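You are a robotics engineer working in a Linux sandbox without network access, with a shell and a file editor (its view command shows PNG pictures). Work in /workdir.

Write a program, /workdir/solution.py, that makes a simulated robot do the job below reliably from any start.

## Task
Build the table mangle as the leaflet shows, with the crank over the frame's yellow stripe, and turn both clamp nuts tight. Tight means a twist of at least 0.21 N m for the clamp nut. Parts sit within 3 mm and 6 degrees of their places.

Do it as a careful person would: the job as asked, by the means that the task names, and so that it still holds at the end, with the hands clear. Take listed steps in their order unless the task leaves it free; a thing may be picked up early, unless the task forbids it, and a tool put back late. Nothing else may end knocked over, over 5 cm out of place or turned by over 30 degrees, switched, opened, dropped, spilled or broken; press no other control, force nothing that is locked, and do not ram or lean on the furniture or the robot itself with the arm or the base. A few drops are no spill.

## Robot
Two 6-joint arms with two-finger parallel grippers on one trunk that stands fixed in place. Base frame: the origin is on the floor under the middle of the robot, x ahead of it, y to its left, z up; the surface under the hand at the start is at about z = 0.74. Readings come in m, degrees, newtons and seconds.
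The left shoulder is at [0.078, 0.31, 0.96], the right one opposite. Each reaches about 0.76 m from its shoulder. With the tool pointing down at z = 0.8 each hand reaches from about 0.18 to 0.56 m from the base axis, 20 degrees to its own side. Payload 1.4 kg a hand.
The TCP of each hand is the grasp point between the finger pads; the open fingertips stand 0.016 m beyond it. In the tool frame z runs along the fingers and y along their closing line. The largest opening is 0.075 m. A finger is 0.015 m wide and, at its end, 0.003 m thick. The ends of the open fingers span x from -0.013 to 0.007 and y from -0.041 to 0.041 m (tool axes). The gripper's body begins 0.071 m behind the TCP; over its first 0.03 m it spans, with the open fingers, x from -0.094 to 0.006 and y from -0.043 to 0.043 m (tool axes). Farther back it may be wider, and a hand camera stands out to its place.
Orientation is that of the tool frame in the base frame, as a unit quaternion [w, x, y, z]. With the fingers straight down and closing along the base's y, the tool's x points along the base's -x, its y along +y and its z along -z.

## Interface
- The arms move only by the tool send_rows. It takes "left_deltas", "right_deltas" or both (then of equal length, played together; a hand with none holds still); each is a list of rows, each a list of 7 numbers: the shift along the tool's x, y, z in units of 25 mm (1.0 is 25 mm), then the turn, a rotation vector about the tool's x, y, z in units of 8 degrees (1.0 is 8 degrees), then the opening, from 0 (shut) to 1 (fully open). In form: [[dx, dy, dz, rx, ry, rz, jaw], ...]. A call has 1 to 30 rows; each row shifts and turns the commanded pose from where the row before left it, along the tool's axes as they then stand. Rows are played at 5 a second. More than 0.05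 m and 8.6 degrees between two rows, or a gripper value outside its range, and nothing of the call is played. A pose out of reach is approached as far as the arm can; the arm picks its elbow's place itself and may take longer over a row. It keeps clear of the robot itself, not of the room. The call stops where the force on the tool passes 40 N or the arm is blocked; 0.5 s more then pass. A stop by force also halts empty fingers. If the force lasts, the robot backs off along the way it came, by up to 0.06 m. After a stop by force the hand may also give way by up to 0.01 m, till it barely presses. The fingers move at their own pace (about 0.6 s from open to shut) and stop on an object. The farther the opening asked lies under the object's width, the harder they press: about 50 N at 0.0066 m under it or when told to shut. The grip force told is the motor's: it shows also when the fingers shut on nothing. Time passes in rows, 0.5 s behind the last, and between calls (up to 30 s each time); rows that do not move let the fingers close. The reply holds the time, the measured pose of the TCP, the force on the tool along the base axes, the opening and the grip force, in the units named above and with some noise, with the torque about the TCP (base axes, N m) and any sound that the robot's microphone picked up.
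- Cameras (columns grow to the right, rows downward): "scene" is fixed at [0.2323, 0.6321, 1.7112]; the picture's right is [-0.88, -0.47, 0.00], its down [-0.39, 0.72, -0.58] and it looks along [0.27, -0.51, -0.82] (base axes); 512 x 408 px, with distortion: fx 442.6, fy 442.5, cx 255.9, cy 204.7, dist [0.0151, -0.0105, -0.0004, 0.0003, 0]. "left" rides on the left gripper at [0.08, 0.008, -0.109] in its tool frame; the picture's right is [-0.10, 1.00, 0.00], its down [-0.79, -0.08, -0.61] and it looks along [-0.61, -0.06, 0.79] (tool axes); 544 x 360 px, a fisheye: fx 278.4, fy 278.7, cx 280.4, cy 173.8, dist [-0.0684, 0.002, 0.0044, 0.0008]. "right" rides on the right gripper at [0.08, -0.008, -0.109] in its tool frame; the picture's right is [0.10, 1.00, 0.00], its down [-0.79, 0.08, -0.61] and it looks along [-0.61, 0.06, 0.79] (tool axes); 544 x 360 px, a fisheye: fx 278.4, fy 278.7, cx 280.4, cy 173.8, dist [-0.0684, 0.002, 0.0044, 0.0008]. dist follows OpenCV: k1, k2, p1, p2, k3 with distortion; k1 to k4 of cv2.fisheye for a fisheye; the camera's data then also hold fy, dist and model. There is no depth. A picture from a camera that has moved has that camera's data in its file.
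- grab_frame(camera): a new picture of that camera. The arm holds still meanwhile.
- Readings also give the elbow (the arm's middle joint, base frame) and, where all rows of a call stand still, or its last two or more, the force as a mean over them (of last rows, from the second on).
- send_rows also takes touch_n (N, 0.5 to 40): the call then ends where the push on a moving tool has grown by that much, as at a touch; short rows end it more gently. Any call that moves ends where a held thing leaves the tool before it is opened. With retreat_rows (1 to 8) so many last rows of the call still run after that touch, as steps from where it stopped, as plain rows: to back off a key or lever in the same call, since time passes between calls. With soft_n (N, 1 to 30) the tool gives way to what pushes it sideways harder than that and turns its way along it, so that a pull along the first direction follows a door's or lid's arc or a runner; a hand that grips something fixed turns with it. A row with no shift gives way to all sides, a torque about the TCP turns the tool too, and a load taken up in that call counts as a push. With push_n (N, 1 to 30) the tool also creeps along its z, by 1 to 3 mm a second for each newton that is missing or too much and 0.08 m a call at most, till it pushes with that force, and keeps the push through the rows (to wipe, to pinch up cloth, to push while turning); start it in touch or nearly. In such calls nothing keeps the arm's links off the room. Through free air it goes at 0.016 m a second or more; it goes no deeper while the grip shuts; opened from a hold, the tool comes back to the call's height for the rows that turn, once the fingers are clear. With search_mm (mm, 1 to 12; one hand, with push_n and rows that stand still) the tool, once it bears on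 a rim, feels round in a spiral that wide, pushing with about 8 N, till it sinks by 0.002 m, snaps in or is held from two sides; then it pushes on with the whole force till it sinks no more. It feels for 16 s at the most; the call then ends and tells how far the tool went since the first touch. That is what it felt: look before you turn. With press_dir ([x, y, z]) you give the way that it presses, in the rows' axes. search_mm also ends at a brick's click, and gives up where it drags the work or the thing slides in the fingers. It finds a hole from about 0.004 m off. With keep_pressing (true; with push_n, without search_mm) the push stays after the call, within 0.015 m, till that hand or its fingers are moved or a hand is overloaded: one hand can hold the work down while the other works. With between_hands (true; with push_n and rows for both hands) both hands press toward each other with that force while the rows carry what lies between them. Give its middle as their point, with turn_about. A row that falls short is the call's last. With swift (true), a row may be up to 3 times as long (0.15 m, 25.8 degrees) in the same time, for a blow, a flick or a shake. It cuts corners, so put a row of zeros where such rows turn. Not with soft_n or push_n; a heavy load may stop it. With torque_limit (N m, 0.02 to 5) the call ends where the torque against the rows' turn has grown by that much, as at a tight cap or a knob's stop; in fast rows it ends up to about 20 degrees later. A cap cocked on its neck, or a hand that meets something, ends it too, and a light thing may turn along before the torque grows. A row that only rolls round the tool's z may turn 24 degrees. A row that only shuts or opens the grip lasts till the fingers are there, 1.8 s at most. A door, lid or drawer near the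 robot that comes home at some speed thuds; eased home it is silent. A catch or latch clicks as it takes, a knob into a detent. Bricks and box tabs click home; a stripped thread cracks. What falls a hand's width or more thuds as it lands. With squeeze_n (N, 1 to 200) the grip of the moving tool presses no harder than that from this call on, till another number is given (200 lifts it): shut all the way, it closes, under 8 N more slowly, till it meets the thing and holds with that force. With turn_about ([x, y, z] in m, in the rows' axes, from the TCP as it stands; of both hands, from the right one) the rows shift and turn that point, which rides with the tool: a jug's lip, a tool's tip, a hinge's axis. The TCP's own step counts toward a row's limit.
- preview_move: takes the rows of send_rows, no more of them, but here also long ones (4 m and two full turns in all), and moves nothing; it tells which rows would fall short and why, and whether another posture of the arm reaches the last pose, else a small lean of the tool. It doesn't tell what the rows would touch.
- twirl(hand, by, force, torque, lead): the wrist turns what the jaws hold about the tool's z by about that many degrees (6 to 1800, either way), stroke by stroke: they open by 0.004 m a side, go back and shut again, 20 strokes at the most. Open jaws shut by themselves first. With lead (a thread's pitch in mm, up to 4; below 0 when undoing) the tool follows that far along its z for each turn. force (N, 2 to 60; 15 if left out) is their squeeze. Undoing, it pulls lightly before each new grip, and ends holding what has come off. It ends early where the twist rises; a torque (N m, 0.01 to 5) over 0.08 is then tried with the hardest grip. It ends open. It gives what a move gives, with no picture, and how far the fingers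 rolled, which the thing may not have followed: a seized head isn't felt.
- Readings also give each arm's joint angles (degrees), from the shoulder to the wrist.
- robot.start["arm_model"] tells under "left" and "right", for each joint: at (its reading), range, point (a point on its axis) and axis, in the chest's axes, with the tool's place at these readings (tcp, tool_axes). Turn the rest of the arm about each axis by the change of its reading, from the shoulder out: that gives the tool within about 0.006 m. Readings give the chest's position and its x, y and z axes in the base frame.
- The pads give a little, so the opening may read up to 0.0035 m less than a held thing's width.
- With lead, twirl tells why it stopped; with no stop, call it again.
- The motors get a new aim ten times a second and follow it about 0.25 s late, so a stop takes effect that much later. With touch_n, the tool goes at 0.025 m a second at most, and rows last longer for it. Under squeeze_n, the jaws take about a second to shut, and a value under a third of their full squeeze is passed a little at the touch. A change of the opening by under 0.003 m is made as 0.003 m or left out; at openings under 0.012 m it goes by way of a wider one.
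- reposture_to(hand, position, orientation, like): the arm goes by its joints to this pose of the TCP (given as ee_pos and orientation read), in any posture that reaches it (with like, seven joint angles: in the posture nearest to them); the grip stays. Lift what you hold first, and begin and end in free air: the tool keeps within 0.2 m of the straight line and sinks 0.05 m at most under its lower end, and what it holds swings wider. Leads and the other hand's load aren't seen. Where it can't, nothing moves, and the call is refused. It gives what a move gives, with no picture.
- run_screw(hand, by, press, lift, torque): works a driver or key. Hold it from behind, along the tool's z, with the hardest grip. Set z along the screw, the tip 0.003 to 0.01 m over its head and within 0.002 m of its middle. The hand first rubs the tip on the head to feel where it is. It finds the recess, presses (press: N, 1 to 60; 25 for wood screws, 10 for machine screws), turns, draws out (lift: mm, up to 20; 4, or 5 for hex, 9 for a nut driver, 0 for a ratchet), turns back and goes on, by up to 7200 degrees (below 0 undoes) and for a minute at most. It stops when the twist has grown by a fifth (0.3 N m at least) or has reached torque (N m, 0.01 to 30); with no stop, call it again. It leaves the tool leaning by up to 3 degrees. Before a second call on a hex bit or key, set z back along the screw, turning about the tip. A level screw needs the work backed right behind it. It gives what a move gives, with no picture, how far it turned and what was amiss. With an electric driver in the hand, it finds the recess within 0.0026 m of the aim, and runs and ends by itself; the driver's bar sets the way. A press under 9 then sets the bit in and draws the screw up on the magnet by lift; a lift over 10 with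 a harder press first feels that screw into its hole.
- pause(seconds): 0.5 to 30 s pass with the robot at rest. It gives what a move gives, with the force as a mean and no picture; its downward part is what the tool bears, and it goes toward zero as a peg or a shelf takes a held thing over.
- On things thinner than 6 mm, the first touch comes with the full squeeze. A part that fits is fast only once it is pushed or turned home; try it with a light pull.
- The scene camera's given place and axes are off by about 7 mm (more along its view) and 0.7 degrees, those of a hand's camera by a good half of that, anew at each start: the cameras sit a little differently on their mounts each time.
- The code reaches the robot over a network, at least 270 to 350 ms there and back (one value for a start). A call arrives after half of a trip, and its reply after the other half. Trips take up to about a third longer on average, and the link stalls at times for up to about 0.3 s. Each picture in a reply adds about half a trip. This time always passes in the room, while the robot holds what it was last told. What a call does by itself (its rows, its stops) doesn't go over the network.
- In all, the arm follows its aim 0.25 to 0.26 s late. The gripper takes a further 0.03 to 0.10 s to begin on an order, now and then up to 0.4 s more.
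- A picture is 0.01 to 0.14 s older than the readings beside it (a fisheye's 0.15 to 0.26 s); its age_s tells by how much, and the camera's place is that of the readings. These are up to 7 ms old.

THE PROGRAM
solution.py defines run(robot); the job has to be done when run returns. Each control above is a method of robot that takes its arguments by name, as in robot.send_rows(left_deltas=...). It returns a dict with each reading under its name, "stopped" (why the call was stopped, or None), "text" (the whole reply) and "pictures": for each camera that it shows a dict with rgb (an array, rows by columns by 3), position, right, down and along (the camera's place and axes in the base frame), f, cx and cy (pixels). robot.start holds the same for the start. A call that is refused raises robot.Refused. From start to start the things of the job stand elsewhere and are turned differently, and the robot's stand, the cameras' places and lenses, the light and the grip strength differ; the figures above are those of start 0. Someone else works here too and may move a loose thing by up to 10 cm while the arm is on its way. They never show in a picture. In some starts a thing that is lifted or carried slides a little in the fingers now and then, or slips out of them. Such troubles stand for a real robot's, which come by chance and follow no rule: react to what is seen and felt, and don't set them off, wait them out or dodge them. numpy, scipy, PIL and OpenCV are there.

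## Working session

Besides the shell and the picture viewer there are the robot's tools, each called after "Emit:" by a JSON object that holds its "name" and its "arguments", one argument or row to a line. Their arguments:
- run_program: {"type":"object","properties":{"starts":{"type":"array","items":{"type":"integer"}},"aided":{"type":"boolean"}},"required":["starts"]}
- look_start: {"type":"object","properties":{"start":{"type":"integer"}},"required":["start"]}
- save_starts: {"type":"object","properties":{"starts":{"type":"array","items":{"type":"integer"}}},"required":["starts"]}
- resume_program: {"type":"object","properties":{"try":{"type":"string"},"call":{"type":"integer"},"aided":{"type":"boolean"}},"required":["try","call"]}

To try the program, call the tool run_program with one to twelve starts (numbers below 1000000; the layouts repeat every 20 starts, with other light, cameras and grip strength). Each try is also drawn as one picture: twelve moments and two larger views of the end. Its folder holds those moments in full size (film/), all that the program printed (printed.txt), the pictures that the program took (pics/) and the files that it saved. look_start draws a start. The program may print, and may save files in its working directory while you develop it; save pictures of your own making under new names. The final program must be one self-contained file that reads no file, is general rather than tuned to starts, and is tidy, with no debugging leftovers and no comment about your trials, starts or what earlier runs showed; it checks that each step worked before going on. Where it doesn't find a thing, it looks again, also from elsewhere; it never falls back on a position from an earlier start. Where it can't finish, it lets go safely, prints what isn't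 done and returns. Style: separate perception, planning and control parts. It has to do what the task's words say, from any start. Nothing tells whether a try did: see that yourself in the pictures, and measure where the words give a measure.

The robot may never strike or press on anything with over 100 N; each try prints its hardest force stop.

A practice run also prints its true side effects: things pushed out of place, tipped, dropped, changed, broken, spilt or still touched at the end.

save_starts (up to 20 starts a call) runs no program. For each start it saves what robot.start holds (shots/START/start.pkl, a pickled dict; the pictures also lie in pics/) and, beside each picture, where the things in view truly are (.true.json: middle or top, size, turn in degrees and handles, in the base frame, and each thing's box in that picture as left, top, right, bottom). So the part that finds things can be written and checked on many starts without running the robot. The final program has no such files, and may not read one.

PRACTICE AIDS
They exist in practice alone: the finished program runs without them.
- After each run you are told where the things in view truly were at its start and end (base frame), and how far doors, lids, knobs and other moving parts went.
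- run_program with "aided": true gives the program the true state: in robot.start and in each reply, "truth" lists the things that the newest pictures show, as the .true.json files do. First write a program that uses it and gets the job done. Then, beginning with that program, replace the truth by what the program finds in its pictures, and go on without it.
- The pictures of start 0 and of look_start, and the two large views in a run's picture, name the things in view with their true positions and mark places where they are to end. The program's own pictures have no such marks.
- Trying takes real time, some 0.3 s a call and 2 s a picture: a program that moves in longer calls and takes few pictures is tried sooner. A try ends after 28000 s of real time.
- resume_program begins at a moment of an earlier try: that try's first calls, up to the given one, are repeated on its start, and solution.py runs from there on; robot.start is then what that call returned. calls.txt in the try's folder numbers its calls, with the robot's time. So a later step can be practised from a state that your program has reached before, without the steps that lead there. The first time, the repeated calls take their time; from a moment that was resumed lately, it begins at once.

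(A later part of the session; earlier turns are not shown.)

```bash
cd /workdir; cat src/i_control.py src/j_job.py
```

```text
# ======================================================================================
# Control: soft joints with friction, driven through rows
# ======================================================================================

STIFFNESS = np.array([75, 75, 75, 9.5, 9.5, 9.5])
DEAD_BAND = np.array([0.35, 0.55, 0.55, 0.4, 0.4, 0.4])
DITHER = DEAD_BAND * [1, 1, -1, 1, -1, 1]
FULL_OPENING = 0.075


class Setback(Exception):
    """Something didn't go as planned; the step is tried again from what is known now."""


class Arm(Rig):
    """An arm with the joint angles that it was last ordered to, and what it holds."""

    def __init__(self, belief, side, reading):
        super().__init__(belief, side, reading)
        self.order, self.jaw, self.held = self.joints.q.copy(), self.opening, None

    def order_for(self, q, force=(0, 0, 0), bearing=1.0):
        """The order under which the arm stands at q, bears its load and exerts the force."""
        H = forward(self.side, q)
        torque = joint_twists(self.side, q, H[:3, 3])[:3].T @ force
        if self.held:
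            middle = (H @ self.held.T)[:3, 3]
            torque += joint_twists(self.side, q, middle)[2] * self.held.kind.weight * bearing
        return q + np.degrees(torque / STIFFNESS)

    def twist(self):
        """The torque with which the hand turns what it grips clockwise, from how far the joints lag."""
        J = joint_twists(self.side, self.joints.q, forward(self.side, self.joints.q)[:3, 3])
        return -np.linalg.solve(J.T, STIFFNESS * np.radians(self.order - self.joints.q))[5]

    def aim(self, H):
        q = self.joints_for(H)
        if joint_room(q) < 0.5:
            raise Setback("a pose is out of reach")
        return q

    def line(self, H, step, start=None):
        """Joint angles along the straight line to a pose."""
        start = self.hand.pose() if start is None else start
        distance, angle = gap(start, H)
        shares = np.linspace(0, 1, int((distance + 4 * MM * angle) / step) + 2)[1:]
        return [self.aim(blend(start, H, share)) for share in shares]

    def rows(self, orders):
        poses = [forward(self.side, q) for q in (self.order, *orders)]
        steps = [inv(a) @ b for a, b in zip(poses, poses[1:])]
        return [[*map(float, np.r_[T[:3, 3] / 0.025, np.degrees(rotvec(T[:3, :3])) / 8,
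                                   np.clip(self.jaw / FULL_OPENING, 0, 1)])] for T in steps]

    def in_steps(self, orders):
        """The orders, with more between those that lie too far apart for one row."""
        fine = []
        for a, b in zip([self.order, *orders], orders):
            distance, angle = gap(forward(self.side, a), forward(self.side, b))
            fine += list(np.linspace(a, b, int(max(distance / 0.044, angle / 7.8)) + 2)[1:])
        return fine


def paced(side, path):
    """Joint angles, one for each row, that start and end a path gently."""
    fine = np.vstack([np.linspace(a, b, 12, endpoint=False) for a, b in zip(path, path[1:])] + [path[-1]])
    poses = [forward(side, q) for q in fine]
    rows = np.cumsum([0] + [max(*np.divide(gap(a, b), (0.03, 5.5)), 1e-6) for a, b in zip(poses, poses[1:])])
    time = np.linspace(0, 1, int(rows[-1]) + 3)[1:]
    along = rows[-1] * (time - 0.35 * np.sin(2 * np.pi * time) / (2 * np.pi))
    return list(np.array([np.interp(along, rows, angles) for angles in fine.T]).T)


def dithered(orders, size=1.5):
    """A fine tremble keeps the joints from sticking."""
    return [q + DITHER * a * (-1) ** n for n, (q, a) in enumerate(zip(orders, np.ones(len(orders)) * size))]


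def fading(q, rows=14, size=2.6):
    return dithered([q] * rows, np.linspace(size, 0.8, rows)) + [q]


class Drive:
    """Sends orders to the arms and keeps their readings."""

    def __init__(self, robot, arms):
        self.robot, self.arms, self.reply = robot, arms, robot.start

    def play(self, orders, **options):
        """Plays lists of orders of equal length, one for each moving arm. Returns why it stopped."""
        if len(orders) == 1:
            orders = {arm: arm.in_steps(qs) for arm, qs in orders.items()}
        for first in range(0, len(next(iter(orders.values()))), 30):
            batch = {arm: qs[first:first + 30] for arm, qs in orders.items()}
            self.reply = self.robot.send_rows(**{arm.side + "_deltas": arm.rows(qs) for arm, qs in batch.items()},
                                              **options)
            for arm in self.arms:
                arm.read(self.reply)
            stopped = self.reply["stopped"]
            for arm, qs in batch.items():
                arm.order = arm.joints.q.copy() if stopped else qs[-1]
            if stopped:
                return stopped
        return None

    def move(self, arm, qs, settle=False):
        """Moves through free air. Where the arm comes to rest also shows what its order truly is."""
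        orders = [arm.order_for(q) for q in qs]
        stopped = self.play({arm: orders + (fading(orders[-1]) if settle else [])})
        if stopped:
            raise Setback(f"the {arm.side} arm was stopped: {stopped}")
        lead = arm.order - arm.order_for(arm.joints.q)
        arm.order = arm.order - (0.75 * lead if settle else lead - np.clip(lead, -1.5 * DEAD_BAND, 1.5 * DEAD_BAND))

    def follow(self, arm, path, settle=False):
        """Goes along a path, and steadies the arm before a narrow end of it."""
        qs = dithered(path.out, 1.0) + paced(arm.side, path.across)
        if path.spare < 0.012:
            self.move(arm, qs, settle=True)
            qs = []
        self.move(arm, qs + dithered(path.into, 1.0), settle)

    def align(self, arm, H, points, tolerance, tries=4):
        """Brings the tool to H, till these points of it lie within the tolerance of their places.

        Returns whether it had to move."""
        for moves in range(tries):
            miss = (apply(arm.hand.pose(), points) - apply(H, points)) * [1, 1, 0.4]
            if np.linalg.norm(miss, axis=1).max() < tolerance * (1 + 0.15 * moves):
                return moves > 0
            self.move(arm, arm.line(H, 0.008), settle=True)
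        return True

    def set_jaws(self, openings, **options):
        for arm, opening in openings.items():
            arm.jaw = opening
        self.play({arm: [arm.order] * 3 for arm in openings}, **options)

    def relax(self, *arms):
        """Takes the strain off arms that grip something which stands by itself."""
        self.play({arm: list(np.linspace(arm.order, arm.order_for(arm.joints.q, bearing=0), 6)[1:]) for arm in arms})


# ======================================================================================
# The job
# ======================================================================================

# Where the left camera looks from, and its tool's yaw and tilt; the right one mirrors them.
SURVEY_VIEWS = [((0.22, 0.30, 1.12), -35, -5), ((0.27, 0.12, 1.11), -10, 0), ((0.33, 0.24, 1.11), -85, -10),
                ((0.44, 0.38, 1.07), -70, 10), ((0.26, 0.30, 1.10), 45, -5), ((0.20, 0.38, 1.12), 0, -10)]
HAUL_FORCE = 13
SEARCH = np.array([(0, 0), (-1.5, 0), (0, 1.5), (0, -1.5), (1.5, 0)]) * MM


def seated(kind, T, seat):
    """The pose at the seat that is nearest to T among those that are as good as the seat itself."""
    if kind.spin is None:
        ways = [seat @ turn for _, turn in variants(kind)]
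        return min(ways, key=lambda way: gap(way, T)[1])
    have, want = T[:3, kind.spin], seat[:3, kind.spin]
    if kind.reversible and have @ want < 0:
        want = -want
    swing = np.cross(have, want)
    return pose(rot(unit(swing) * math.atan2(np.linalg.norm(swing), have @ want)) @ T[:3, :3], seat[:3, 3])


def ends_of(kind):
    return np.array([[kind.ends, 0, 0], [-kind.ends, 0, 0]])


class Job:
    def __init__(self, robot):
        belief = Belief()
        self.arms = [Arm(belief, side, robot.start) for side in SIDES]
        self.drive, self.sight = Drive(robot, self.arms), Sight(robot, belief, self.arms)

    # ---- what is where ----------------------------------------------------------------

    @property
    def frame(self):
        return self.sight.frame

    def parts(self, *kinds):
        return [thing for thing in self.sight.things if thing.kind in kinds]

    def room(self, *without):
        bodies = [thing.body for thing in self.sight.things if thing not in without and not thing.lost]
        return Room(self.sight.ground, bodies if self.frame else [(UNSEEN, np.eye(4))])

    def seat_room(self, kind, F):
        """The frame at F with the parts that go in before this kind."""
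        before = STEPS[:STEPS.index(kind)]
        return Room(self.sight.ground, [(FRAME.shape, F)] + [(k.shape, F @ seat) for k in before for seat in k.seats])

    def share_out_seats(self, F):
        for kind in STEPS:
            parts = sorted(self.parts(kind), key=lambda part: part.pose()[1, 3])
            for part, seat in zip(parts, sorted(kind.seats, key=lambda seat: (F @ seat)[1, 3] - 0.5 * (F @ seat)[0, 3])):
                part.seat = seat

    # ---- moving about -----------------------------------------------------------------

    def other(self, arm):
        return self.arms[1 - self.arms.index(arm)]

    def room_for(self, arm, *without):
        other = self.other(arm)
        return self.room(arm.held, *without).plus(arm_bodies(other, other.joints.q, other.opening) +
                                                  [(UPPER_ARM_SHAPE, links(other.side, other.joints.q)[1])])

    def path_to(self, arm, H):
        load = arm.held and (arm.held.kind.shape, arm.held.T)
        return plan_path(arm, self.room_for(arm), arm.aim(H), max(arm.opening, arm.jaw), load)

    def travel(self, arm, H, settle=False):
        """Goes to a pose round whatever is in the way."""
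        path = self.path_to(arm, H) or self.withdraw(self.other(arm)) and self.path_to(arm, H)
        if not path:
            raise Setback(f"no way for the {arm.side} arm")
        self.drive.follow(arm, path, settle)

    def withdraw(self, arm):
        """Takes an idle arm out of the way. Returns whether it has moved."""
        rest = pose(tool_axes(0, 0), (0.27, 0.4 * SIDES[arm.side], 1.02))
        path = gap(arm.hand.pose(), rest)[0] > 0.08 and not arm.held and self.path_to(arm, rest)
        if path:
            self.drive.follow(arm, path)
        return bool(path)

    def rise(self, arm, height):
        self.drive.move(arm, arm.line(shift(z=height) @ arm.hand.pose(), 0.012))

    def turn_to(self, arm, thing, skip=0):
        """Takes a camera to where it has a good view of a thing. Returns whether it got there."""
        for H in vantages(arm, *thing.body, self.room_for(arm, thing))[skip:skip + 4]:
            path = self.path_to(arm, H)
            if path:
                self.drive.follow(arm, path)
                return True
        return False

    def survey(self):
        """Looks over the whole table with both hands."""
        pictures = []
        for arm in self.arms:
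            arm.jaw, mirror = 0.05, SIDES[arm.side]
            for (x, y, z), yaw, tilt in SURVEY_VIEWS:
                R = tool_axes(mirror * yaw, tilt)
                self.travel(arm, pose(R, (x, mirror * y, z) - R @ arm.mount[:3, 3]))
                pictures.append(self.sight.look(arm, fingers=True))
            self.withdraw(arm)
        self.sight.take_stock(pictures)

    # ---- taking and leaving parts -----------------------------------------------------

    def take(self, arm, part, planned):
        kind, before = part.kind, part.pose()
        hold = inv(upright(kind, before)) @ planned
        self.withdraw(self.other(arm))
        arm.jaw = kind.width + PLAY_TO_TAKE
        self.travel(arm, shift(z=HOVER) @ planned, settle=True)
        if not self.sight.spot(self.sight.look(arm), part, lying(kind, before, 6, 6)):
            part.lost = True
            raise Setback(f"a {kind.name} isn't where it was")
        H = upright(kind, part.pose()) @ hold
        if np.any(np.greater(gap(H, planned), (0.008, 10))):
            raise Setback(f"a {kind.name} has moved")
        self.drive.move(arm, arm.line(H, 0.006, shift(z=HOVER) @ H), settle=True)
        self.drive.align(arm, H, np.zeros((1, 3)), 1.3 * MM, tries=2)
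        if gap(arm.hand.pose(), H)[0] > 4 * MM:
            raise Setback(f"the fingers didn't get round a {kind.name}")
        self.drive.set_jaws({arm: 0.0}, squeeze_n=kind.squeeze)
        if abs(arm.opening - kind.width + MM) > 4 * MM:
            raise Setback(f"the fingers didn't close on a {kind.name}")
        part.hand_over(arm.hand, np.zeros((6, 6)))
        part.T[1, 3] = 0
        part.loosen(self.grip_doubt(part, 0.6, 1.5))
        arm.held = part
        self.rise(arm, HOVER)

    @staticmethod
    def grip_doubt(part, millimetres, degrees):
        return in_own_axes(part.kind, part.T[:3, :3].T, spread(millimetres, degrees))

    def check_held(self, arm, watcher=None):
        """Sees how the part sits in the fingers."""
        part = arm.held
        part.loosen(self.grip_doubt(part, 0.25, 0.3))
        if arm.opening < part.kind.width - 6 * MM:
            raise Setback(f"a {part.kind.name} slipped out")
        for eye in (arm, watcher) if watcher else (arm,):
            self.sight.spot(self.sight.look(eye), part, self.grip_doubt(part, 4, 7))

    def let_go(self, arm, parent, rise):
        part = arm.held
        self.drive.relax(arm)
        arm.held = None
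        self.drive.set_jaws({arm: part.kind.width + PLAY_TO_LEAVE})
        T = part.pose()
        part.put(parent, inv(parent.pose()) @ T if parent else T,
                 in_own_axes(part.kind, np.eye(3), spread(1.5, np.array([2, 1, 1]) if part.kind.ends > 0.05 else 2.5)))
        self.rise(arm, rise)

    def set_down(self, arm, transfer):
        """Leaves the part on the table."""
        part, spot = arm.held, transfer.site.T
        self.travel(arm, shift(z=HOVER) @ transfer.leave)
        self.check_held(arm)
        T = seated(part.kind, transfer.leave @ part.T, spot)
        T[2, 3] += TABLE - apply(T, part.kind.shape.corners)[:, 2].min()
        self.lower(arm, T @ inv(part.T), 0.004)
        self.let_go(arm, None, HOVER)
        T = seated(part.kind, part.pose(), pose(rz(heading(part.pose())), (*part.pose()[:2, 3], spot[2, 3])))
        part.put(None, T, lying(part.kind, T, 2, 3))
        part.lost = not self.sight.spot(self.sight.look(arm), part, lying(part.kind, T, 6, 8))

    def lower(self, arm, H, step):
        """Goes straight down to H, and a little further so that the part bears lightly."""
        height = arm.hand.pose()[2, 3] - H[2, 3]
        qs = arm.line(shift(z=-3 * MM) @ H, step, shift(z=height) @ H)
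        bearing = np.clip(np.arange(len(qs))[::-1] / 3, 0, 1)
        orders = [arm.order_for(q, bearing=share) for q, share in zip(qs, bearing)]
        stopped = self.drive.play({arm: dithered(orders) + fading(orders[-1], 8, 2.0)})
        if stopped:
            raise Setback(f"the {arm.side} arm was stopped: {stopped}")

    def slide_in(self, arm, H, entry):
        """Lowers the part to H in stages. Returns False where it catches."""
        height = arm.hand.pose()[2, 3] - H[2, 3]
        for stage in (entry - 7 * MM, *np.arange(entry - 0.02, 0.008, -0.03)):
            qs = arm.line(shift(z=stage) @ H, 0.0015 if stage > entry - 0.01 else 0.003, shift(z=height) @ H)
            self.drive.play({arm: dithered([arm.order_for(q) for q in qs]) + fading(arm.order_for(qs[-1]), 6, 2.0)})
            height = stage
            if arm.hand.pose()[2, 3] - H[2, 3] > stage + 4.5 * MM:
                return False
        self.lower(arm, H, 0.002)
        return True

    def offset_from_seat(self, part):
        """How far each end of the part is from its place: sideways and upward."""
        T = inv(self.frame.pose()) @ part.pose()
        miss = apply(T, ends_of(part.kind)) - apply(seated(part.kind, T, part.seat), ends_of(part.kind))
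        return np.linalg.norm(miss[:, :2], axis=1).max(), miss[:, 2].max()

    def bring_over(self, arm, transfer, watcher):
        """Lines the part up just above where it goes in. Returns the tool's pose with it seated."""
        part, kind = arm.held, arm.held.kind
        for turn in range(3):
            self.check_held(arm, watcher)
            H = seated(kind, transfer.leave @ part.T, self.frame.pose() @ part.seat) @ inv(part.T)
            if not self.hover(arm, H, (0.7 if turn == 0 else 1.1) * MM):
                break
        return H

    def hover(self, arm, H, tolerance):
        part, kind = arm.held, arm.held.kind
        over = shift(z=kind.entry - part.seat[2, 3] + 3.5 * MM) @ H
        return self.drive.align(arm, over, apply(part.T, ends_of(kind)), tolerance)

    def feel_in(self, arm, H):
        """Tries the seat, and then a little to each side of it. Returns whether the part went down."""
        for aside in SEARCH:
            self.hover(arm, shift(*aside) @ H, 1.1 * MM)
            if self.slide_in(arm, shift(*aside) @ H, arm.held.kind.entry - arm.held.seat[2, 3]):
                return True
        return False

    def insert(self, arm, transfer):
        """Lowers the part into its seat. The other hand watches where pins have to be met."""
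        part, kind = arm.held, arm.held.kind
        above, watcher = shift(z=transfer.site.rise) @ transfer.leave, None
        self.travel(arm, above, settle=True)
        for attempt in range(4):
            if (attempt or kind in (BOARD, BAR)) and self.turn_to(self.other(arm), part, skip=attempt):
                watcher = self.other(arm)
            if self.feel_in(arm, self.bring_over(arm, transfer, watcher)):
                self.check_held(arm, watcher)
                sideways, height = self.offset_from_seat(part)
                if sideways < 2.8 * MM and height < 2.5 * MM:
                    self.let_go(arm, self.frame, transfer.site.rise + 0.015)
                    self.sight.spot(self.sight.look(watcher or arm), part)
                    return
            self.frame.loosen(lying(FRAME, self.frame.T, 0.5, 0.2))
            self.drive.move(arm, dithered(arm.line(above, 0.004)), settle=True)
        raise Setback(f"a {kind.name} doesn't go in")

    # ---- the frame --------------------------------------------------------------------

    def pull(self, pull):
        """Slides the frame by its wings."""
        arms = list(pull.grips)
        for arm in self.arms:
            self.withdraw(arm)
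        for arm, G in pull.grips.items():
            arm.jaw = WING_PLAY
            self.travel(arm, shift(z=HOVER) @ self.frame.pose() @ G, settle=True)
            self.sight.look(arm)
            self.drive.move(arm, arm.line(self.frame.pose() @ G, 0.008), settle=True)
        self.drive.set_jaws({arm: 0.0 for arm in arms}, squeeze_n=200)
        if all(abs(arm.opening - 0.0135) < 4 * MM for arm in arms):
            self.haul(pull)
        self.drive.set_jaws({arm: WING_PLAY for arm in arms})
        for arm in arms:
            self.rise(arm, HOVER)
        for arm in arms:
            self.sight.look(arm)

    def haul(self, pull):
        """Pulls back and upward, so that the force passes near the soft joints of the wrists."""
        grips = {arm: inv(self.frame.pose()) @ arm.hand.pose() for arm in pull.grips}
        poses = [T for a, b in zip(pull.poses, pull.poses[1:]) for T in (blend(a, b, 0.5), b)]
        orders = {}
        for arm, G in grips.items():
            ahead = unit(np.gradient([(F @ G)[:3, 3] for F in poses], axis=0))
            qs = [arm.order_for(arm.aim(F @ G), HAUL_FORCE * (way + 0.7 * UP)) for F, way in zip(poses, ahead)]
            orders[arm] = list(np.linspace(arm.order, qs[0], 8)[1:]) + qs + [qs[-1]] * 3
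        self.drive.play(orders)
        self.drive.relax(*grips)
        guesses = [arm.hand.pose() @ inv(G) for arm, G in grips.items()]
        T = blend(guesses[0], guesses[-1], 0.5)
        T = pose(rz(heading(T)), (*T[:2, 3], self.frame.T[2, 3]))
        self.frame.put(None, T, lying(FRAME, T, 6, 3))

    def carry(self, part, transfer):
        self.take(transfer.rig, part, transfer.take)
        self.set_down(transfer.rig, transfer)

    def clear_the_way(self, pulls):
        """Puts each small part where the frame won't pass and from where it can go straight in."""
        F = pulls[-1].poses[-1] if pulls else self.frame.pose()
        swept = [(FRAME.shape, T) for pull in pulls for T in pull.poses] + [(CRANK_ROOM, F)]
        spare = Ground.distances(~Ground.footprint(swept))
        self.share_out_seats(F)
        for part in sorted(self.parts(BLOCK, SPRING, NUT), key=lambda part: part.pose()[0, 3]):
            kind, later = part.kind, self.room(part).plus([(FRAME.shape, F), (CRANK_ROOM, F)])
            seat = seat_site(kind, F, part.seat, self.seat_room(kind, F))
            straight = direct(self.arms, Site(kind, part.pose(), later), seat)
            if straight and straight.cost < 8 and Ground.lookup(spare, part.pose()[:2, 3]) > kind.shape.radius + 0.01:
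                continue
            route = plan_route(self.arms, Site(kind, part.pose(), self.room(part)), [seat], later, swept)
            if not route:
                raise Setback(f"no place for a {kind.name}")
            for transfer in route[:-1]:
                self.carry(part, transfer)

    def place_frame(self):
        for _ in range(6):
            pulls = plan_pulls(self.arms, self.frame.pose(), self.room(self.frame, *self.parts(BLOCK, SPRING, NUT)))
            self.clear_the_way(pulls)
            if not pulls:
                return
            self.pull(pulls[0])

    # ---- the steps --------------------------------------------------------------------

    def fit_part(self, part):
        kind = part.kind
        for _ in range(4):
            seat = seat_site(kind, self.frame.pose(), part.seat, self.seat_room(kind, self.frame.pose()))
            route = plan_route(self.arms, Site(kind, part.pose(), self.room(part)), [seat])
            if not route:
                raise Setback(f"no way to bring a {kind.name}")
            if len(route) == 1:
                self.take(route[0].rig, part, route[0].take)
                return self.insert(route[0].rig, route[0])
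            self.carry(part, route[0])

    def build(self):
        if not any(part.parent is self.frame for part in self.sight.things):
            self.place_frame()
        for kind in STEPS:
            for part in self.parts(kind):
                if part.parent is not self.frame:
                    self.fit_part(part)
```

```bash
cd /workdir; cat src/c_solids.py src/d_shapes.py src/e_vision.py
```

```text
# ======================================================================================
# Shapes: every thing is a union of convex solids
# ======================================================================================

PAINTS = {
    "table": (214, 172, 116), "green": (42, 108, 64), "yellow": (232, 196, 44),
    "steel": (150, 145, 140), "brass": (170, 112, 30), "cream": (232, 220, 184),
    "grey": (108, 110, 112), "zinc": (104, 106, 104), "pine": (224, 176, 112),
    "white": (226, 218, 200), "red": (170, 30, 26), "black": (46, 44, 44),
    "brown": (140, 92, 54), "handle": (168, 84, 44), "hole": (40, 32, 22),
    "tin": (170, 152, 112), "finger": (48, 46, 44), "bulk": (48, 46, 44),
}
PAINT = {name: i for i, name in enumerate(PAINTS)}


class Solid:
    """The convex hull of some points (mm). The edges of "bulk" are too rough to be looked for."""

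    def __init__(self, points, paint):
        self.points = np.asarray(points, float) * MM
        self.paint = PAINT[paint]
        hull = ConvexHull(self.points)
        planes = hull.equations
        first = np.unique(np.round(planes * [1, 1, 1, 10], 4) + 0.0, axis=0, return_index=True)[1]
        self.planes = planes[first]
        self.edges = []
        for face, (corners, others) in enumerate(zip(hull.simplices, hull.neighbors)):
            for k, other in enumerate(others):
                if other > face and planes[face, :3] @ planes[other, :3] < 0.9995:
                    ends = self.points[np.delete(corners, k)]
                    self.edges.append((*ends, planes[face, :3], planes[other, :3]))


def box(xs, ys, zs, paint):
    return Solid(list(itertools.product(xs, ys, zs)), paint)


def plate(xs, outline, paint):
    """A convex outline in y and z, drawn out along x."""
    return Solid([(x, y, z) for x in xs for y, z in outline], paint)


def rod(axis, ends, radii, paint, at=(0, 0), sides=16):
    """A round body along the axis (0, 1 or 2), whose other two coordinates are `at`."""
    turns = np.arange(sides) * 2 * np.pi / sides
    ring = (1 + (np.pi / sides) ** 2 / 6) * np.c_[np.cos(turns), np.sin(turns)]
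    return Solid([np.insert(p, axis, end) for end, radius in zip(ends, np.ones(len(ends)) * radii)
                  for p in radius * ring + at], paint)


def hole(radius, height, at=(0, 0)):
    return rod(2, (height - 0.1, height + 0.1), radius, "hole", at)


class Shape:
    """Solids in one frame, with points sampled along their edges."""

    def __init__(self, solids, spacing=1.5):
        self.solids = solids
        self.planes = np.vstack([s.planes for s in solids])
        self.starts = np.cumsum([0] + [len(s.planes) for s in solids[:-1]])
        self.paints = np.array([s.paint for s in solids])
        self.corners = np.vstack([s.points for s in solids])
        self.low, self.high = self.corners.min(0), self.corners.max(0)
        self.middle, self.radius = (self.low + self.high) / 2, np.linalg.norm(self.high - self.low) / 2
        rows = []
        for solid in solids:
            for a, b, left, right in solid.edges:
                length = np.linalg.norm(b - a)
                if length > 0.5 * MM:
                    count = int(np.ceil(length / (spacing * MM)))
                    along = a + (np.arange(count)[:, None] + 0.5) / count * (b - a)
                    rows.append(np.c_[along, np.tile([*(b - a) / count, *left, *right, solid.paint],
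                                                     (count, 1))])
        self.points, self.steps, self.left, self.right, paint = np.split(np.vstack(rows), [3, 6, 9, 12], 1)
        self.sharp = paint[:, 0] != PAINT["bulk"]
        self.rounded = np.sum(self.left * self.right, 1) > 0.82
        probes = np.vstack([self.corners, self.points])
        self.probes = probes[np.unique(np.round(probes / (4 * MM)), axis=0, return_index=True)[1]]

    def distance(self, points, most):
        """A lower bound of the distance to the nearest of the points, up to `most`."""
        near = points[np.all((points > self.low - most) & (points < self.high + most), 1)]
        beyond = self.planes[:, :3] @ near.T + self.planes[:, 3:]
        return np.maximum.reduceat(beyond, self.starts).min(initial=most)

    def cast(self, eye, rays):
        """Inverse depth (0 for a miss), paint and face normal that rays from the eye meet."""
        room = -(self.planes[:, :3] @ eye + self.planes[:, 3])
        room[np.abs(room) < 1e-7] = 1e-7
        nearness = (self.planes[:, :3] / room[:, None]).astype("f4") @ rays.T.astype("f4")
        best = np.zeros(len(rays), "f4")
        paint, face = np.zeros(len(rays), int), np.zeros(len(rays), int)
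        for solid, start in zip(self.solids, self.starts):
            span = np.arange(start, start + len(solid.planes))
            front, back = span[room[span] < 0], span[room[span] > 0]
            if len(front):
                enter = nearness[front].min(0)
                hit = np.flatnonzero((enter > best) & (enter > nearness[back].max(0)))
                best[hit], paint[hit] = enter[hit], solid.paint
                face[hit] = front[nearness[np.ix_(front, hit)].argmin(0)]
        return best, paint, self.planes[face, :3]


BOTH = (1, -1)
QUARTERS = tuple(itertools.product(BOTH, BOTH))


@functools.lru_cache(64)
def hand_shape(side, opening):
    """The gripper with its camera, in the tool's frame, at an opening in millimetres."""
    cuts = [(14.3, (5.7, -5.8), (0.3, 3.2)), (-7.4, (3.3, -22), (0.2, 8.5)),
            (-50, (6.2, -68), (4.6, 22.9)), (-70, (6.2, -94), (4.6, 25))]
    half, mirror, solids = opening / 2, SIDES[side], []
    for sign in BOTH:
        rings = [[(x, sign * (half + y), z) for x in xs for y in ys] for z, xs, ys in cuts]
        solids += [Solid(a + b, paint) for a, b, paint in zip(rings, rings[1:], ("finger", "finger", "bulk"))]
    camera = np.array(list(itertools.product((-11, 11), (-11, 11), (-20, 4)))) @ ry(-37.5).T
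    solids += [box((-20, 6.2), (mirror * (half - 34.8), mirror * (half + 5)), (-72, -65.1), "finger"),
               box((-90, 0), (-47, 47), (-98, -71), "bulk"),
               rod(2, (-200, -98), 33, "bulk", (-44, 0), sides=8)]
    strut = box((-20, 80), (3 * mirror, 13 * mirror), (-120, -110), "bulk")
    return Shape(solids), Shape([Solid(camera + (80, 8 * mirror, -109), "bulk"), strut])


UPPER_ARM_SHAPE = Shape([box((-20, 60), (-40, 40), (0, 300), "bulk")], spacing=8)
FOREARM_SHAPE = Shape([box((-20, 300), (-38, 38), (240, 360), "bulk")], spacing=8)
TRUNK_SHAPE = Shape([box((-100, 166), (-500, 500), (600, 860), "bulk"),
                     *(box((0, 118), (side * 242, side * 358), (860, 1010), "bulk") for side in BOTH)], spacing=8)
UNSEEN = Shape([box((380, 800), (-700, 700), (740, 932), "bulk")], spacing=20)


def frame_shape():
    """The origin is on the table under the middle of the frame, and x points to the stripe."""
    solids = [box((-133.8, 133.8), (-74.2, 74.2), (4.6, 11.6), "green"),
              box((119.3, 133.6), (-68.7, 68.7), (11.6, 11.8), "yellow")]
    for end in BOTH:
        cheek = (end * 103.2, end * 116.7)
        solids += [box(cheek, (-29.6, 29.6), (11.6, 68), "green"),
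                   rod(2, (167.8, 192), 2.8, "steel", (end * 110, end * 22), sides=12),
                   box((-98.8, 98.8), (end * 27.4, end * 30.4), (11.6, 17.3), "green"),
                   box((end * 96.5, end * 98.8), (-27.4, 27.4), (11.6, 17.3), "green")]
        for side in BOTH:
            post = [(12.9, 68), (29.6, 68), (29.6, 167.8), (14.5, 167.8), (12.9, 161)]
            wing = [(29.6, 45.8), (77.2, 77.4), (77.2, 81.6), (29.6, 81.6)]
            solids += [plate(cheek, [(side * y, z) for y, z in outline], "green") for outline in (post, wing)]
            solids.append(rod(2, (81.6, 93.5), 2.3, "steel", (end * 110, side * 56.5), sides=12))
    return Shape(solids)


def roller_shape(paint, *extras):
    solids = [rod(0, (-93.6, 93.6), 20.1, paint, sides=24), *extras]
    for end in BOTH:
        solids += [rod(0, (end * 93.6, end * 102.2), (14.5, 12.6), "steel"),
                   rod(0, (end * 102.2, end * 119.8), 11.7, "brass")]
    return Shape(solids)


def block_shape():
    """The flanges lie on either side in y."""
    body = [(x * end, y, z) for end in BOTH for y in (-7.8, 7.8) for x, z in ((11.7, 0), (12.5, 1.8), (12.5, 17))]
    solids = [Solid(body, "white"), rod(2, (17, 25.3, 27), (3.3, 3.3, 2), "white", sides=12)]
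    flange = [(13.1, 3.6), (13.1, 17), (7.8, 17), (7.8, 7), (9.6, 3.6)]
    return Shape(solids + [plate((-17.2, 17.2), [(side * y, z) for y, z in flange], "white") for side in BOTH])


class Kind:
    """A sort of thing and how it is handled. The fingers close along its y.

    spin: the axis about which its turn doesn't matter; reversible: it may go in end for end;
    seats: where it belongs in the frame (mm); entry: the height from which it is lowered there;
    ends: how far from its middle it has to fit; width, tip: its width between the fingers and the
    height of their tips; styles: the tool's tilts and shifts along x, the best first.
    """

    def __init__(self, name, shape, spin=None, reversible=True, seats=(), seat_turn=0, entry=0, ends=0,
                 width=0, tip=0, styles=((15, 0), (30, 0), (0, 0), (45, 0)), squeeze=30, weight=0.0, level=0.0):
        self.name, self.shape, self.spin, self.reversible = name, shape, spin, reversible
        self.seats = [pose(rz(seat_turn), np.array(seat) * MM) for seat in seats]
        self.entry, self.ends, self.width, self.tip = entry * MM, ends * MM, width * MM, tip * MM
        self.styles, self.squeeze, self.weight = styles, squeeze, weight
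        self.level = level * MM
        self.small = shape.radius < 0.04


LONG_STYLES = ((0, 3), (10, 0), (20, 0), (8, 18), (30, 0), (45, 0), (45, -20))
FRAME = Kind("frame", frame_shape(), reversible=False)
PAN = Kind("drip pan",
           Shape([Solid([(a * x, b * y, z) for a, b in QUARTERS for x, y, z in ((92, 24.3, 0), (94, 26.3, 19.6))], "tin"),
                  box((-94.2, 94.2), (-26.5, 26.5), (19.7, 20), "zinc")]),
           seats=[(0, 0, 12)], entry=19, ends=94, width=52, tip=8,
           styles=((0, 3), (8, 18), (15, 30), (30, 0), (45, 0), (45, -30)), squeeze=20, weight=1.0)
CRANK_ROLLER = Kind("crank roller",
                    roller_shape("cream", rod(0, (119.8, 132.7), 4.3, "steel", sides=12),
                                 box((132.7, 139), (-7, 7), (-55, 5), "steel"),
                                 rod(0, (139, 182.5), 8.8, "handle", (0, -50.4), sides=12)),
                    spin=0, reversible=False, seats=[(0, 0, 80)], entry=180, ends=110, width=40, tip=-12,
                    styles=LONG_STYLES, squeeze=50, weight=3.0, level=20)
PRESSURE_ROLLER = Kind("pressure roller", roller_shape("grey"), spin=0, seats=[(0, 0, 120)], entry=180,
                       ends=110, width=40, tip=-12, styles=LONG_STYLES, squeeze=50, weight=3.0, level=20)
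BLOCK = Kind("bearing block", block_shape(), seats=[(110, 0, 132), (-110, 0, 132)], seat_turn=90,
             entry=168, ends=15, width=26, tip=9)
SPRING = Kind("rubber spring", Shape([rod(2, (0, 17), 9, "red"), hole(4.5, 17)]), spin=2,
              seats=[(110, 0, 150), (-110, 0, 150)], entry=161, width=18, tip=6, squeeze=8)
BOARD = Kind("feed board",
             Shape([box((-122, 122), (-22, 22), (0.2, 8.8), "pine"), *(hole(3.8, 8.8, (end * 110, 0)) for end in BOTH)]),
             seats=[(0, 56.5, 82), (0, -56.5, 82)], entry=94, ends=110, width=44, tip=2,
             styles=((20, 0), (10, 0), (30, 0), (30, -20), (45, 0), (0, 0), (45, -30)), squeeze=45, weight=0.5)
BAR = Kind("top bar",
           Shape([box((-125, 125), (-30, 30), (0, 7), "green"), box((-60, 60), (-6.8, 6.8), (7, 27.5), "green"),
                  *(hole(3.1, 7, (end * 110, end * 22)) for end in BOTH)]),
           seats=[(0, 0, 168)], entry=192, ends=110, width=14, tip=11,
           styles=LONG_STYLES, squeeze=50, weight=2.0)
NUT = Kind("clamp nut",
           Shape([rod(2, (0, 15), 14.2, "black", sides=24), rod(2, (14.9, 15.1), 4.8, "brass"), hole(2.9, 15.1)]),
           spin=2, seats=[(110, 22, 175), (-110, -22, 175)], entry=192, width=28.5, tip=3.5,
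           styles=((20, 0), (30, 0), (12, 0)), squeeze=15)
ROLLER_REST = Kind("roller rest",
                   Shape([box((-82, 82), (-63, 63), (0, 6), "brown"),
                          *(box((a * 60, a * 76), (b * y, b * (y + 6)), (6, 28), "brown")
                            for a, b in QUARTERS for y in (8, 56))]))
RACK = Kind("ribbed board",
            Shape([box((-90, 90), (-115, 115), (0, 6), "brown"),
                   *(box((end * 66, end * 74), (-115, 115), (6, 14), "brown") for end in BOTH)]))
STEPS = (PAN, CRANK_ROLLER, PRESSURE_ROLLER, BLOCK, SPRING, BOARD, BAR, NUT)


# ======================================================================================
# Perception: pictures, and fitting shapes to their edges
# ======================================================================================

TONE_AXES = np.array([[0.22, 0.22, 0.22], [1.3, -1.3, 0.0], [0.5, 0.5, -1.0]], "f4")


def tones(rgb):
    """Log brightness and two log colour ratios, so that shade hardly counts."""
    return np.log(np.asarray(rgb, "f4") + 14) @ TONE_AXES.T


PAINT_TONES = tones(list(PAINTS.values()))


class Picture:
    """A picture, its lens, and the pose T of its camera as far as that is known."""

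    def __init__(self, data):
        self.rgb = np.asarray(data["rgb"], "f4")
        self.focus = np.array([data["f"], data.get("fy", data["f"])])
        self.centre = np.array([data["cx"], data["cy"]])
        self.dist = np.asarray(data.get("dist", np.zeros(5)), float)
        self.fisheye = data.get("model") == "fisheye"
        axes = np.c_[data["right"], data["down"], data["along"]]
        self.T = pose(Rotation.from_matrix(axes).as_matrix(), data["position"])
        self.size = np.array(self.rgb.shape[1::-1])
        self.tone = tones(cv2.GaussianBlur(self.rgb, (0, 0), 0.7))
        self.own = []
        self.slope_maps = {}

    def project(self, X):
        """Pixels of points given in the camera's frame."""
        k = self.dist
        if self.fisheye:
            r = np.maximum(np.hypot(X[..., 0], X[..., 1]), 1e-9)
            t = np.minimum(np.arctan2(r, X[..., 2]), 1.6)
            s = t * t
            flat = X[..., :2] * (t * (1 + s * (k[0] + s * (k[1] + s * (k[2] + s * k[3])))) / r)[..., None]
        else:
            flat = X[..., :2] / np.maximum(X[..., 2:], 1e-3)
            x, y = flat[..., 0], flat[..., 1]
            s = np.minimum(x * x + y * y, 1.5)
            lean = np.stack([2 * k[2] * x * y + k[3] * (s + 2 * x * x),
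                             k[2] * (s + 2 * y * y) + 2 * k[3] * x * y], -1)
            flat = flat * (1 + s * (k[0] + s * (k[1] + s * k[4])))[..., None] + lean
        return flat * self.focus + self.centre

    def rays(self, pixels):
        """Unit rays through pixels, in the camera's frame."""
        flat = (np.asarray(pixels, float) - self.centre) / self.focus
        guess = flat
        for _ in range(4):
            if self.fisheye:
                t = np.linalg.norm(guess, axis=-1, keepdims=True)
                ray = np.concatenate([guess * np.sinc(t / np.pi), np.cos(t)], -1)
            else:
                ray = unit(np.concatenate([guess, np.ones_like(guess[..., :1])], -1))
            guess = guess + flat - (self.project(ray) - self.centre) / self.focus
        return ray

    def inside(self, pixels, margin=3):
        within = np.all((pixels > margin) & (pixels < self.size - 1 - margin), -1)
        if self.fisheye:
            within &= np.linalg.norm(pixels - self.centre, axis=-1) < 0.96 * self.focus[0] - margin
        return within

    def slopes(self, blur):
        """Slopes of tone along the rows and the columns, scaled so that blur doesn't lessen them."""
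        if blur not in self.slope_maps:
            soft = cv2.GaussianBlur(self.tone, (0, 0), blur)
            self.slope_maps[blur] = [cv2.Sobel(soft, -1, dx, 1 - dx) * blur / 10 for dx in (1, 0)]
        return self.slope_maps[blur]

    @staticmethod
    def sample(image, pixels):
        return cv2.remap(image, pixels.astype("f4"), None, cv2.INTER_LINEAR,
                         borderMode=cv2.BORDER_REPLICATE)


def cast(things, rays):
    """Inverse depth, paint and normal that rays meet among things (shape, pose in the camera)."""
    nearness = np.zeros(len(rays))
    paint, normal = np.full(len(rays), PAINT["table"]), np.zeros((len(rays), 3))
    for shape, T in things:
        middle = apply(T, shape.middle)
        reach = np.sqrt(max(middle @ middle - shape.radius ** 2, 0))
        near = np.flatnonzero(rays @ middle > (reach if reach else -1))
        if len(near):
            w, p, n = shape.cast(inv(T)[:3, 3], rays[near] @ T[:3, :3])
            closer = w > nearness[near]
            at = near[closer]
            nearness[at], paint[at], normal[at] = w[closer], p[closer], n[closer] @ T[:3, :3].T
    return nearness, paint, normal


class Outline:
    """The points on a shape's edges that a picture should show, and what lies on either side."""

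    def __init__(self, picture, shape, T, others, every=3.0):
        X = apply(T, shape.points)
        facing = [np.sum((n @ T[:3, :3].T) * X, 1) < 0 for n in (shape.left, shape.right)]
        shows = np.where(shape.rounded, facing[0] ^ facing[1], facing[0] | facing[1])
        index = np.flatnonzero(shows & shape.sharp)
        pixels = picture.project(X[index])
        step = picture.project(X[index] + shape.steps[index] @ T[:3, :3].T) - pixels
        length = np.linalg.norm(step, axis=1)
        run = np.floor(np.cumsum(np.minimum(length, every)) / every)
        keep = (np.diff(run, prepend=-1) > 0) & picture.inside(pixels)
        index, pixels = index[keep], pixels[keep]
        across = unit(step[keep])[:, ::-1] * [1, -1]
        depth = np.linalg.norm(X[index], axis=1)
        rays = np.vstack([unit(X[index]), picture.rays(np.vstack([pixels - across, pixels + across]))])
        near, paint, normal = (np.split(a, 3) for a in cast([(shape, T), *others], rays))
        same = paint[1] == paint[2]
        flush = same & (np.sum(normal[1] * normal[2], 1) > 0.9)
        dark = (paint[1] >= PAINT["finger"]) & (paint[2] >= PAINT["finger"])
        keep = (near[0] * (depth - 0.6 * MM) < 1) & ~flush & ~dark
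        for other in (o for o in others if any(o is own for own in picture.own)):
            for side in (-4, 4):
                keep &= cast([other], picture.rays(pixels + side * across))[0] * depth < 1
        self.points, self.pixels = shape.points[index[keep]], pixels[keep]
        self.across, self.crease = across[keep], same[keep]
        self.scale = picture.focus[0] * MM / depth[keep]
        self.outward = np.clip((near[1] - near[2]) * depth * 40, -1, 1)[keep]
        self.paints = np.c_[paint[1], paint[2]][keep]
        self.change = PAINT_TONES[self.paints[:, 1]] - PAINT_TONES[self.paints[:, 0]]
        self.weight = np.where(self.crease, 0.3, 1.0)

    def __len__(self):
        return len(self.points)

    def strength(self, slope):
        """How much (0 to 1) slopes of tone, an array per point, look like the expected edges."""
        size = np.linalg.norm(self.change, axis=1)
        agreed = np.maximum(np.einsum("nkc,nc->nk", slope, unit(self.change)), 0)
        plain = np.linalg.norm(slope, axis=2)
        trust = np.clip(size / 0.25, 0, 0.85)[:, None]
        value = trust * agreed + (1 - trust) * plain
        return value ** 2 / (value ** 2 + (0.015 + 0.05 * np.minimum(size, 0.8))[:, None] ** 2), value

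    def measure(self, picture, reach):
        """Offsets (px) and strengths of the likely edges across each point."""
        offsets = np.arange(-reach - 1, reach + 1.01, 0.5)
        line = self.pixels[:, None] + offsets[:, None] * self.across[:, None]
        side = self.across[:, None, ::-1] * [1, -1]
        colour = sum(picture.sample(picture.rgb, line + k * side) for k in (-1.2, 0, 1.2)) / 3
        slope = gaussian_filter1d(colour, 1.3, axis=1, order=1, mode="nearest") * 2
        level = gaussian_filter1d(colour, 5.0, axis=1, mode="nearest") + 14
        strength, value = self.strength((slope / level) @ TONE_AXES.T)
        before, here, after = value[:, :-2], value[:, 1:-1], value[:, 2:]
        peak = (here > before) & (here >= after) & picture.inside(line[:, 1:-1], 1)
        fine = 0.25 * (before - after) / np.minimum(before - 2 * here + after, -1e-9)
        rank = np.argsort(-np.where(peak, here, -1), axis=1)[:, :5]
        self.offsets = np.take_along_axis(offsets[1:-1] + np.clip(fine, -0.25, 0.25), rank, 1)
        self.found = np.take_along_axis(strength[:, 1:-1] * peak, rank, 1)

    def match(self, picture, T, slack):
        """Misses (px) and weights of the best edge at each point, with the shape at T."""
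        moved = np.sum((picture.project(apply(T, self.points)) - self.pixels) * self.across, 1)
        miss = self.offsets - moved[:, None]
        fit = self.found / (1 + (miss / np.hypot(slack, 0.25 * self.scale)[:, None]) ** 2) ** 2
        best = fit.argmax(1)[:, None]
        return np.take_along_axis(miss, best, 1)[:, 0], np.take_along_axis(fit, best, 1)[:, 0]

    def flow(self, picture, T):
        """How each point's pixel moves with a small motion of the shape: n x 2 x 6."""
        X = apply(T, self.points)
        by_shift = np.stack([picture.project(X + 1e-5 * axis) - picture.project(X)
                             for axis in T[:3, :3].T], -1) / 1e-5
        return np.concatenate([by_shift, np.cross(self.points[:, None], by_shift)], -1)

    def rate(self, picture, T, motions, blur):
        """How well the picture bears out each of many small motions of the shape."""
        turned = Rotation.from_rotvec(motions[:, 3:]).as_matrix()
        shifted = Rotation.from_rotvec(motions[:, 3:] / 2).apply(motions[:, :3])
        X = apply(T, np.tensordot(self.points, turned, (1, 2)) + shifted).astype("f4")
        pixels = picture.project(X)
        slope = sum(picture.sample(image, pixels) * self.across[:, k, None, None].astype("f4")
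                    for k, image in enumerate(picture.slopes(blur)))
        strength = np.where(picture.inside(pixels), self.strength(slope)[0], 0.15)
        return self.weight @ strength / self.weight.sum()


def rough_fit(picture, shape, T, cov, others):
    """Searches the poses that the covariance allows, from coarse to fine."""
    root = np.linalg.cholesky(cov + 1e-12 * np.eye(6))
    random = np.random.default_rng(0)
    outline = Outline(picture, shape, T, others, every=max(2.5, min(12, 12 * shape.radius / T[2, 3])))
    if len(outline) < 8:
        return np.zeros(6)
    flow = outline.flow(picture, T) @ root
    sizes, axes = np.linalg.eigh(np.einsum("nai,naj->ij", flow, flow) / len(flow))
    sizes = np.sqrt(np.maximum(sizes, 1e-9))
    best, width = np.zeros((1, 6)), 1.3 * sizes
    while width.max() > 1.5:
        blur = next((b for b in (1.2, 2.5) if np.prod(np.maximum(2 * width / b, 1)) < 1500), 5.0)
        count = int(np.clip(6 * np.prod(np.maximum(2 * width / blur, 1)), 100, 2000))
        tries = best[random.integers(len(best), size=count)]
        tries = np.vstack([best, tries + random.normal(size=(count, 6)) * width / sizes * (width > 0.7)])
        rating = outline.rate(picture, T, tries @ (root @ axes).T, blur) - 0.004 * np.sum(tries ** 2, 1)
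        best = tries[np.argsort(-rating)[:6]]
        width = np.minimum(width, min(width.max() / 2, 1.2 * blur))
    return root @ axes @ best[0]


class Fit:
    """A shape fitted to a picture: its pose T in the camera, the share `score` of its edges that
    are borne out, and the curvature and slope of their likelihood over small motions."""

    def __init__(self, picture, shape, T, cov, others):
        stiffness = np.linalg.inv(cov + 1e-12 * np.eye(6))
        self.motion = rough_fit(picture, shape, T, cov, others)
        self.score = self.count = self.surprise = 0
        for reach, slack in ((6, 2.5), (4, 1.4), (3, 0.9)):
            self.T = T @ screw(self.motion)
            outline = Outline(picture, shape, self.T, others, every=2.5)
            if len(outline) < 10:
                self.score = 0
                return
            outline.measure(picture, reach)
            J = np.einsum("na,nai->ni", outline.across, outline.flow(picture, self.T))
            for _ in range(4):
                miss, weight = outline.match(picture, self.T, slack)
                self.score = weight @ outline.weight / outline.weight.sum()
                self.weigh(np.c_[J, outline.outward, outline.outward * outline.scale], miss,
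                           weight * outline.weight / (0.25 + 0.25 * outline.scale ** 2))
                self.motion += np.linalg.solve(self.curvature + stiffness, self.slope - stiffness @ self.motion)
                before, self.T = self.T, T @ screw(self.motion)
        self.T, self.outline, self.count = before, outline, outline.weight.sum()
        self.surprise = np.sqrt(self.motion @ stiffness @ self.motion)

    def weigh(self, J, miss, weight):
        """Sums up the edges; the outline may be a little swollen or shrunk, in pixels and in truth."""
        H, g = J.T @ (J * weight[:, None]), J.T @ (weight * miss)
        share = H[:6, 6:] @ np.linalg.inv(H[6:, 6:] + np.eye(2) / 0.2 ** 2)
        self.curvature, self.slope = H[:6, :6] - share @ H[6:, :6], g[:6] - share @ g[6:]
```

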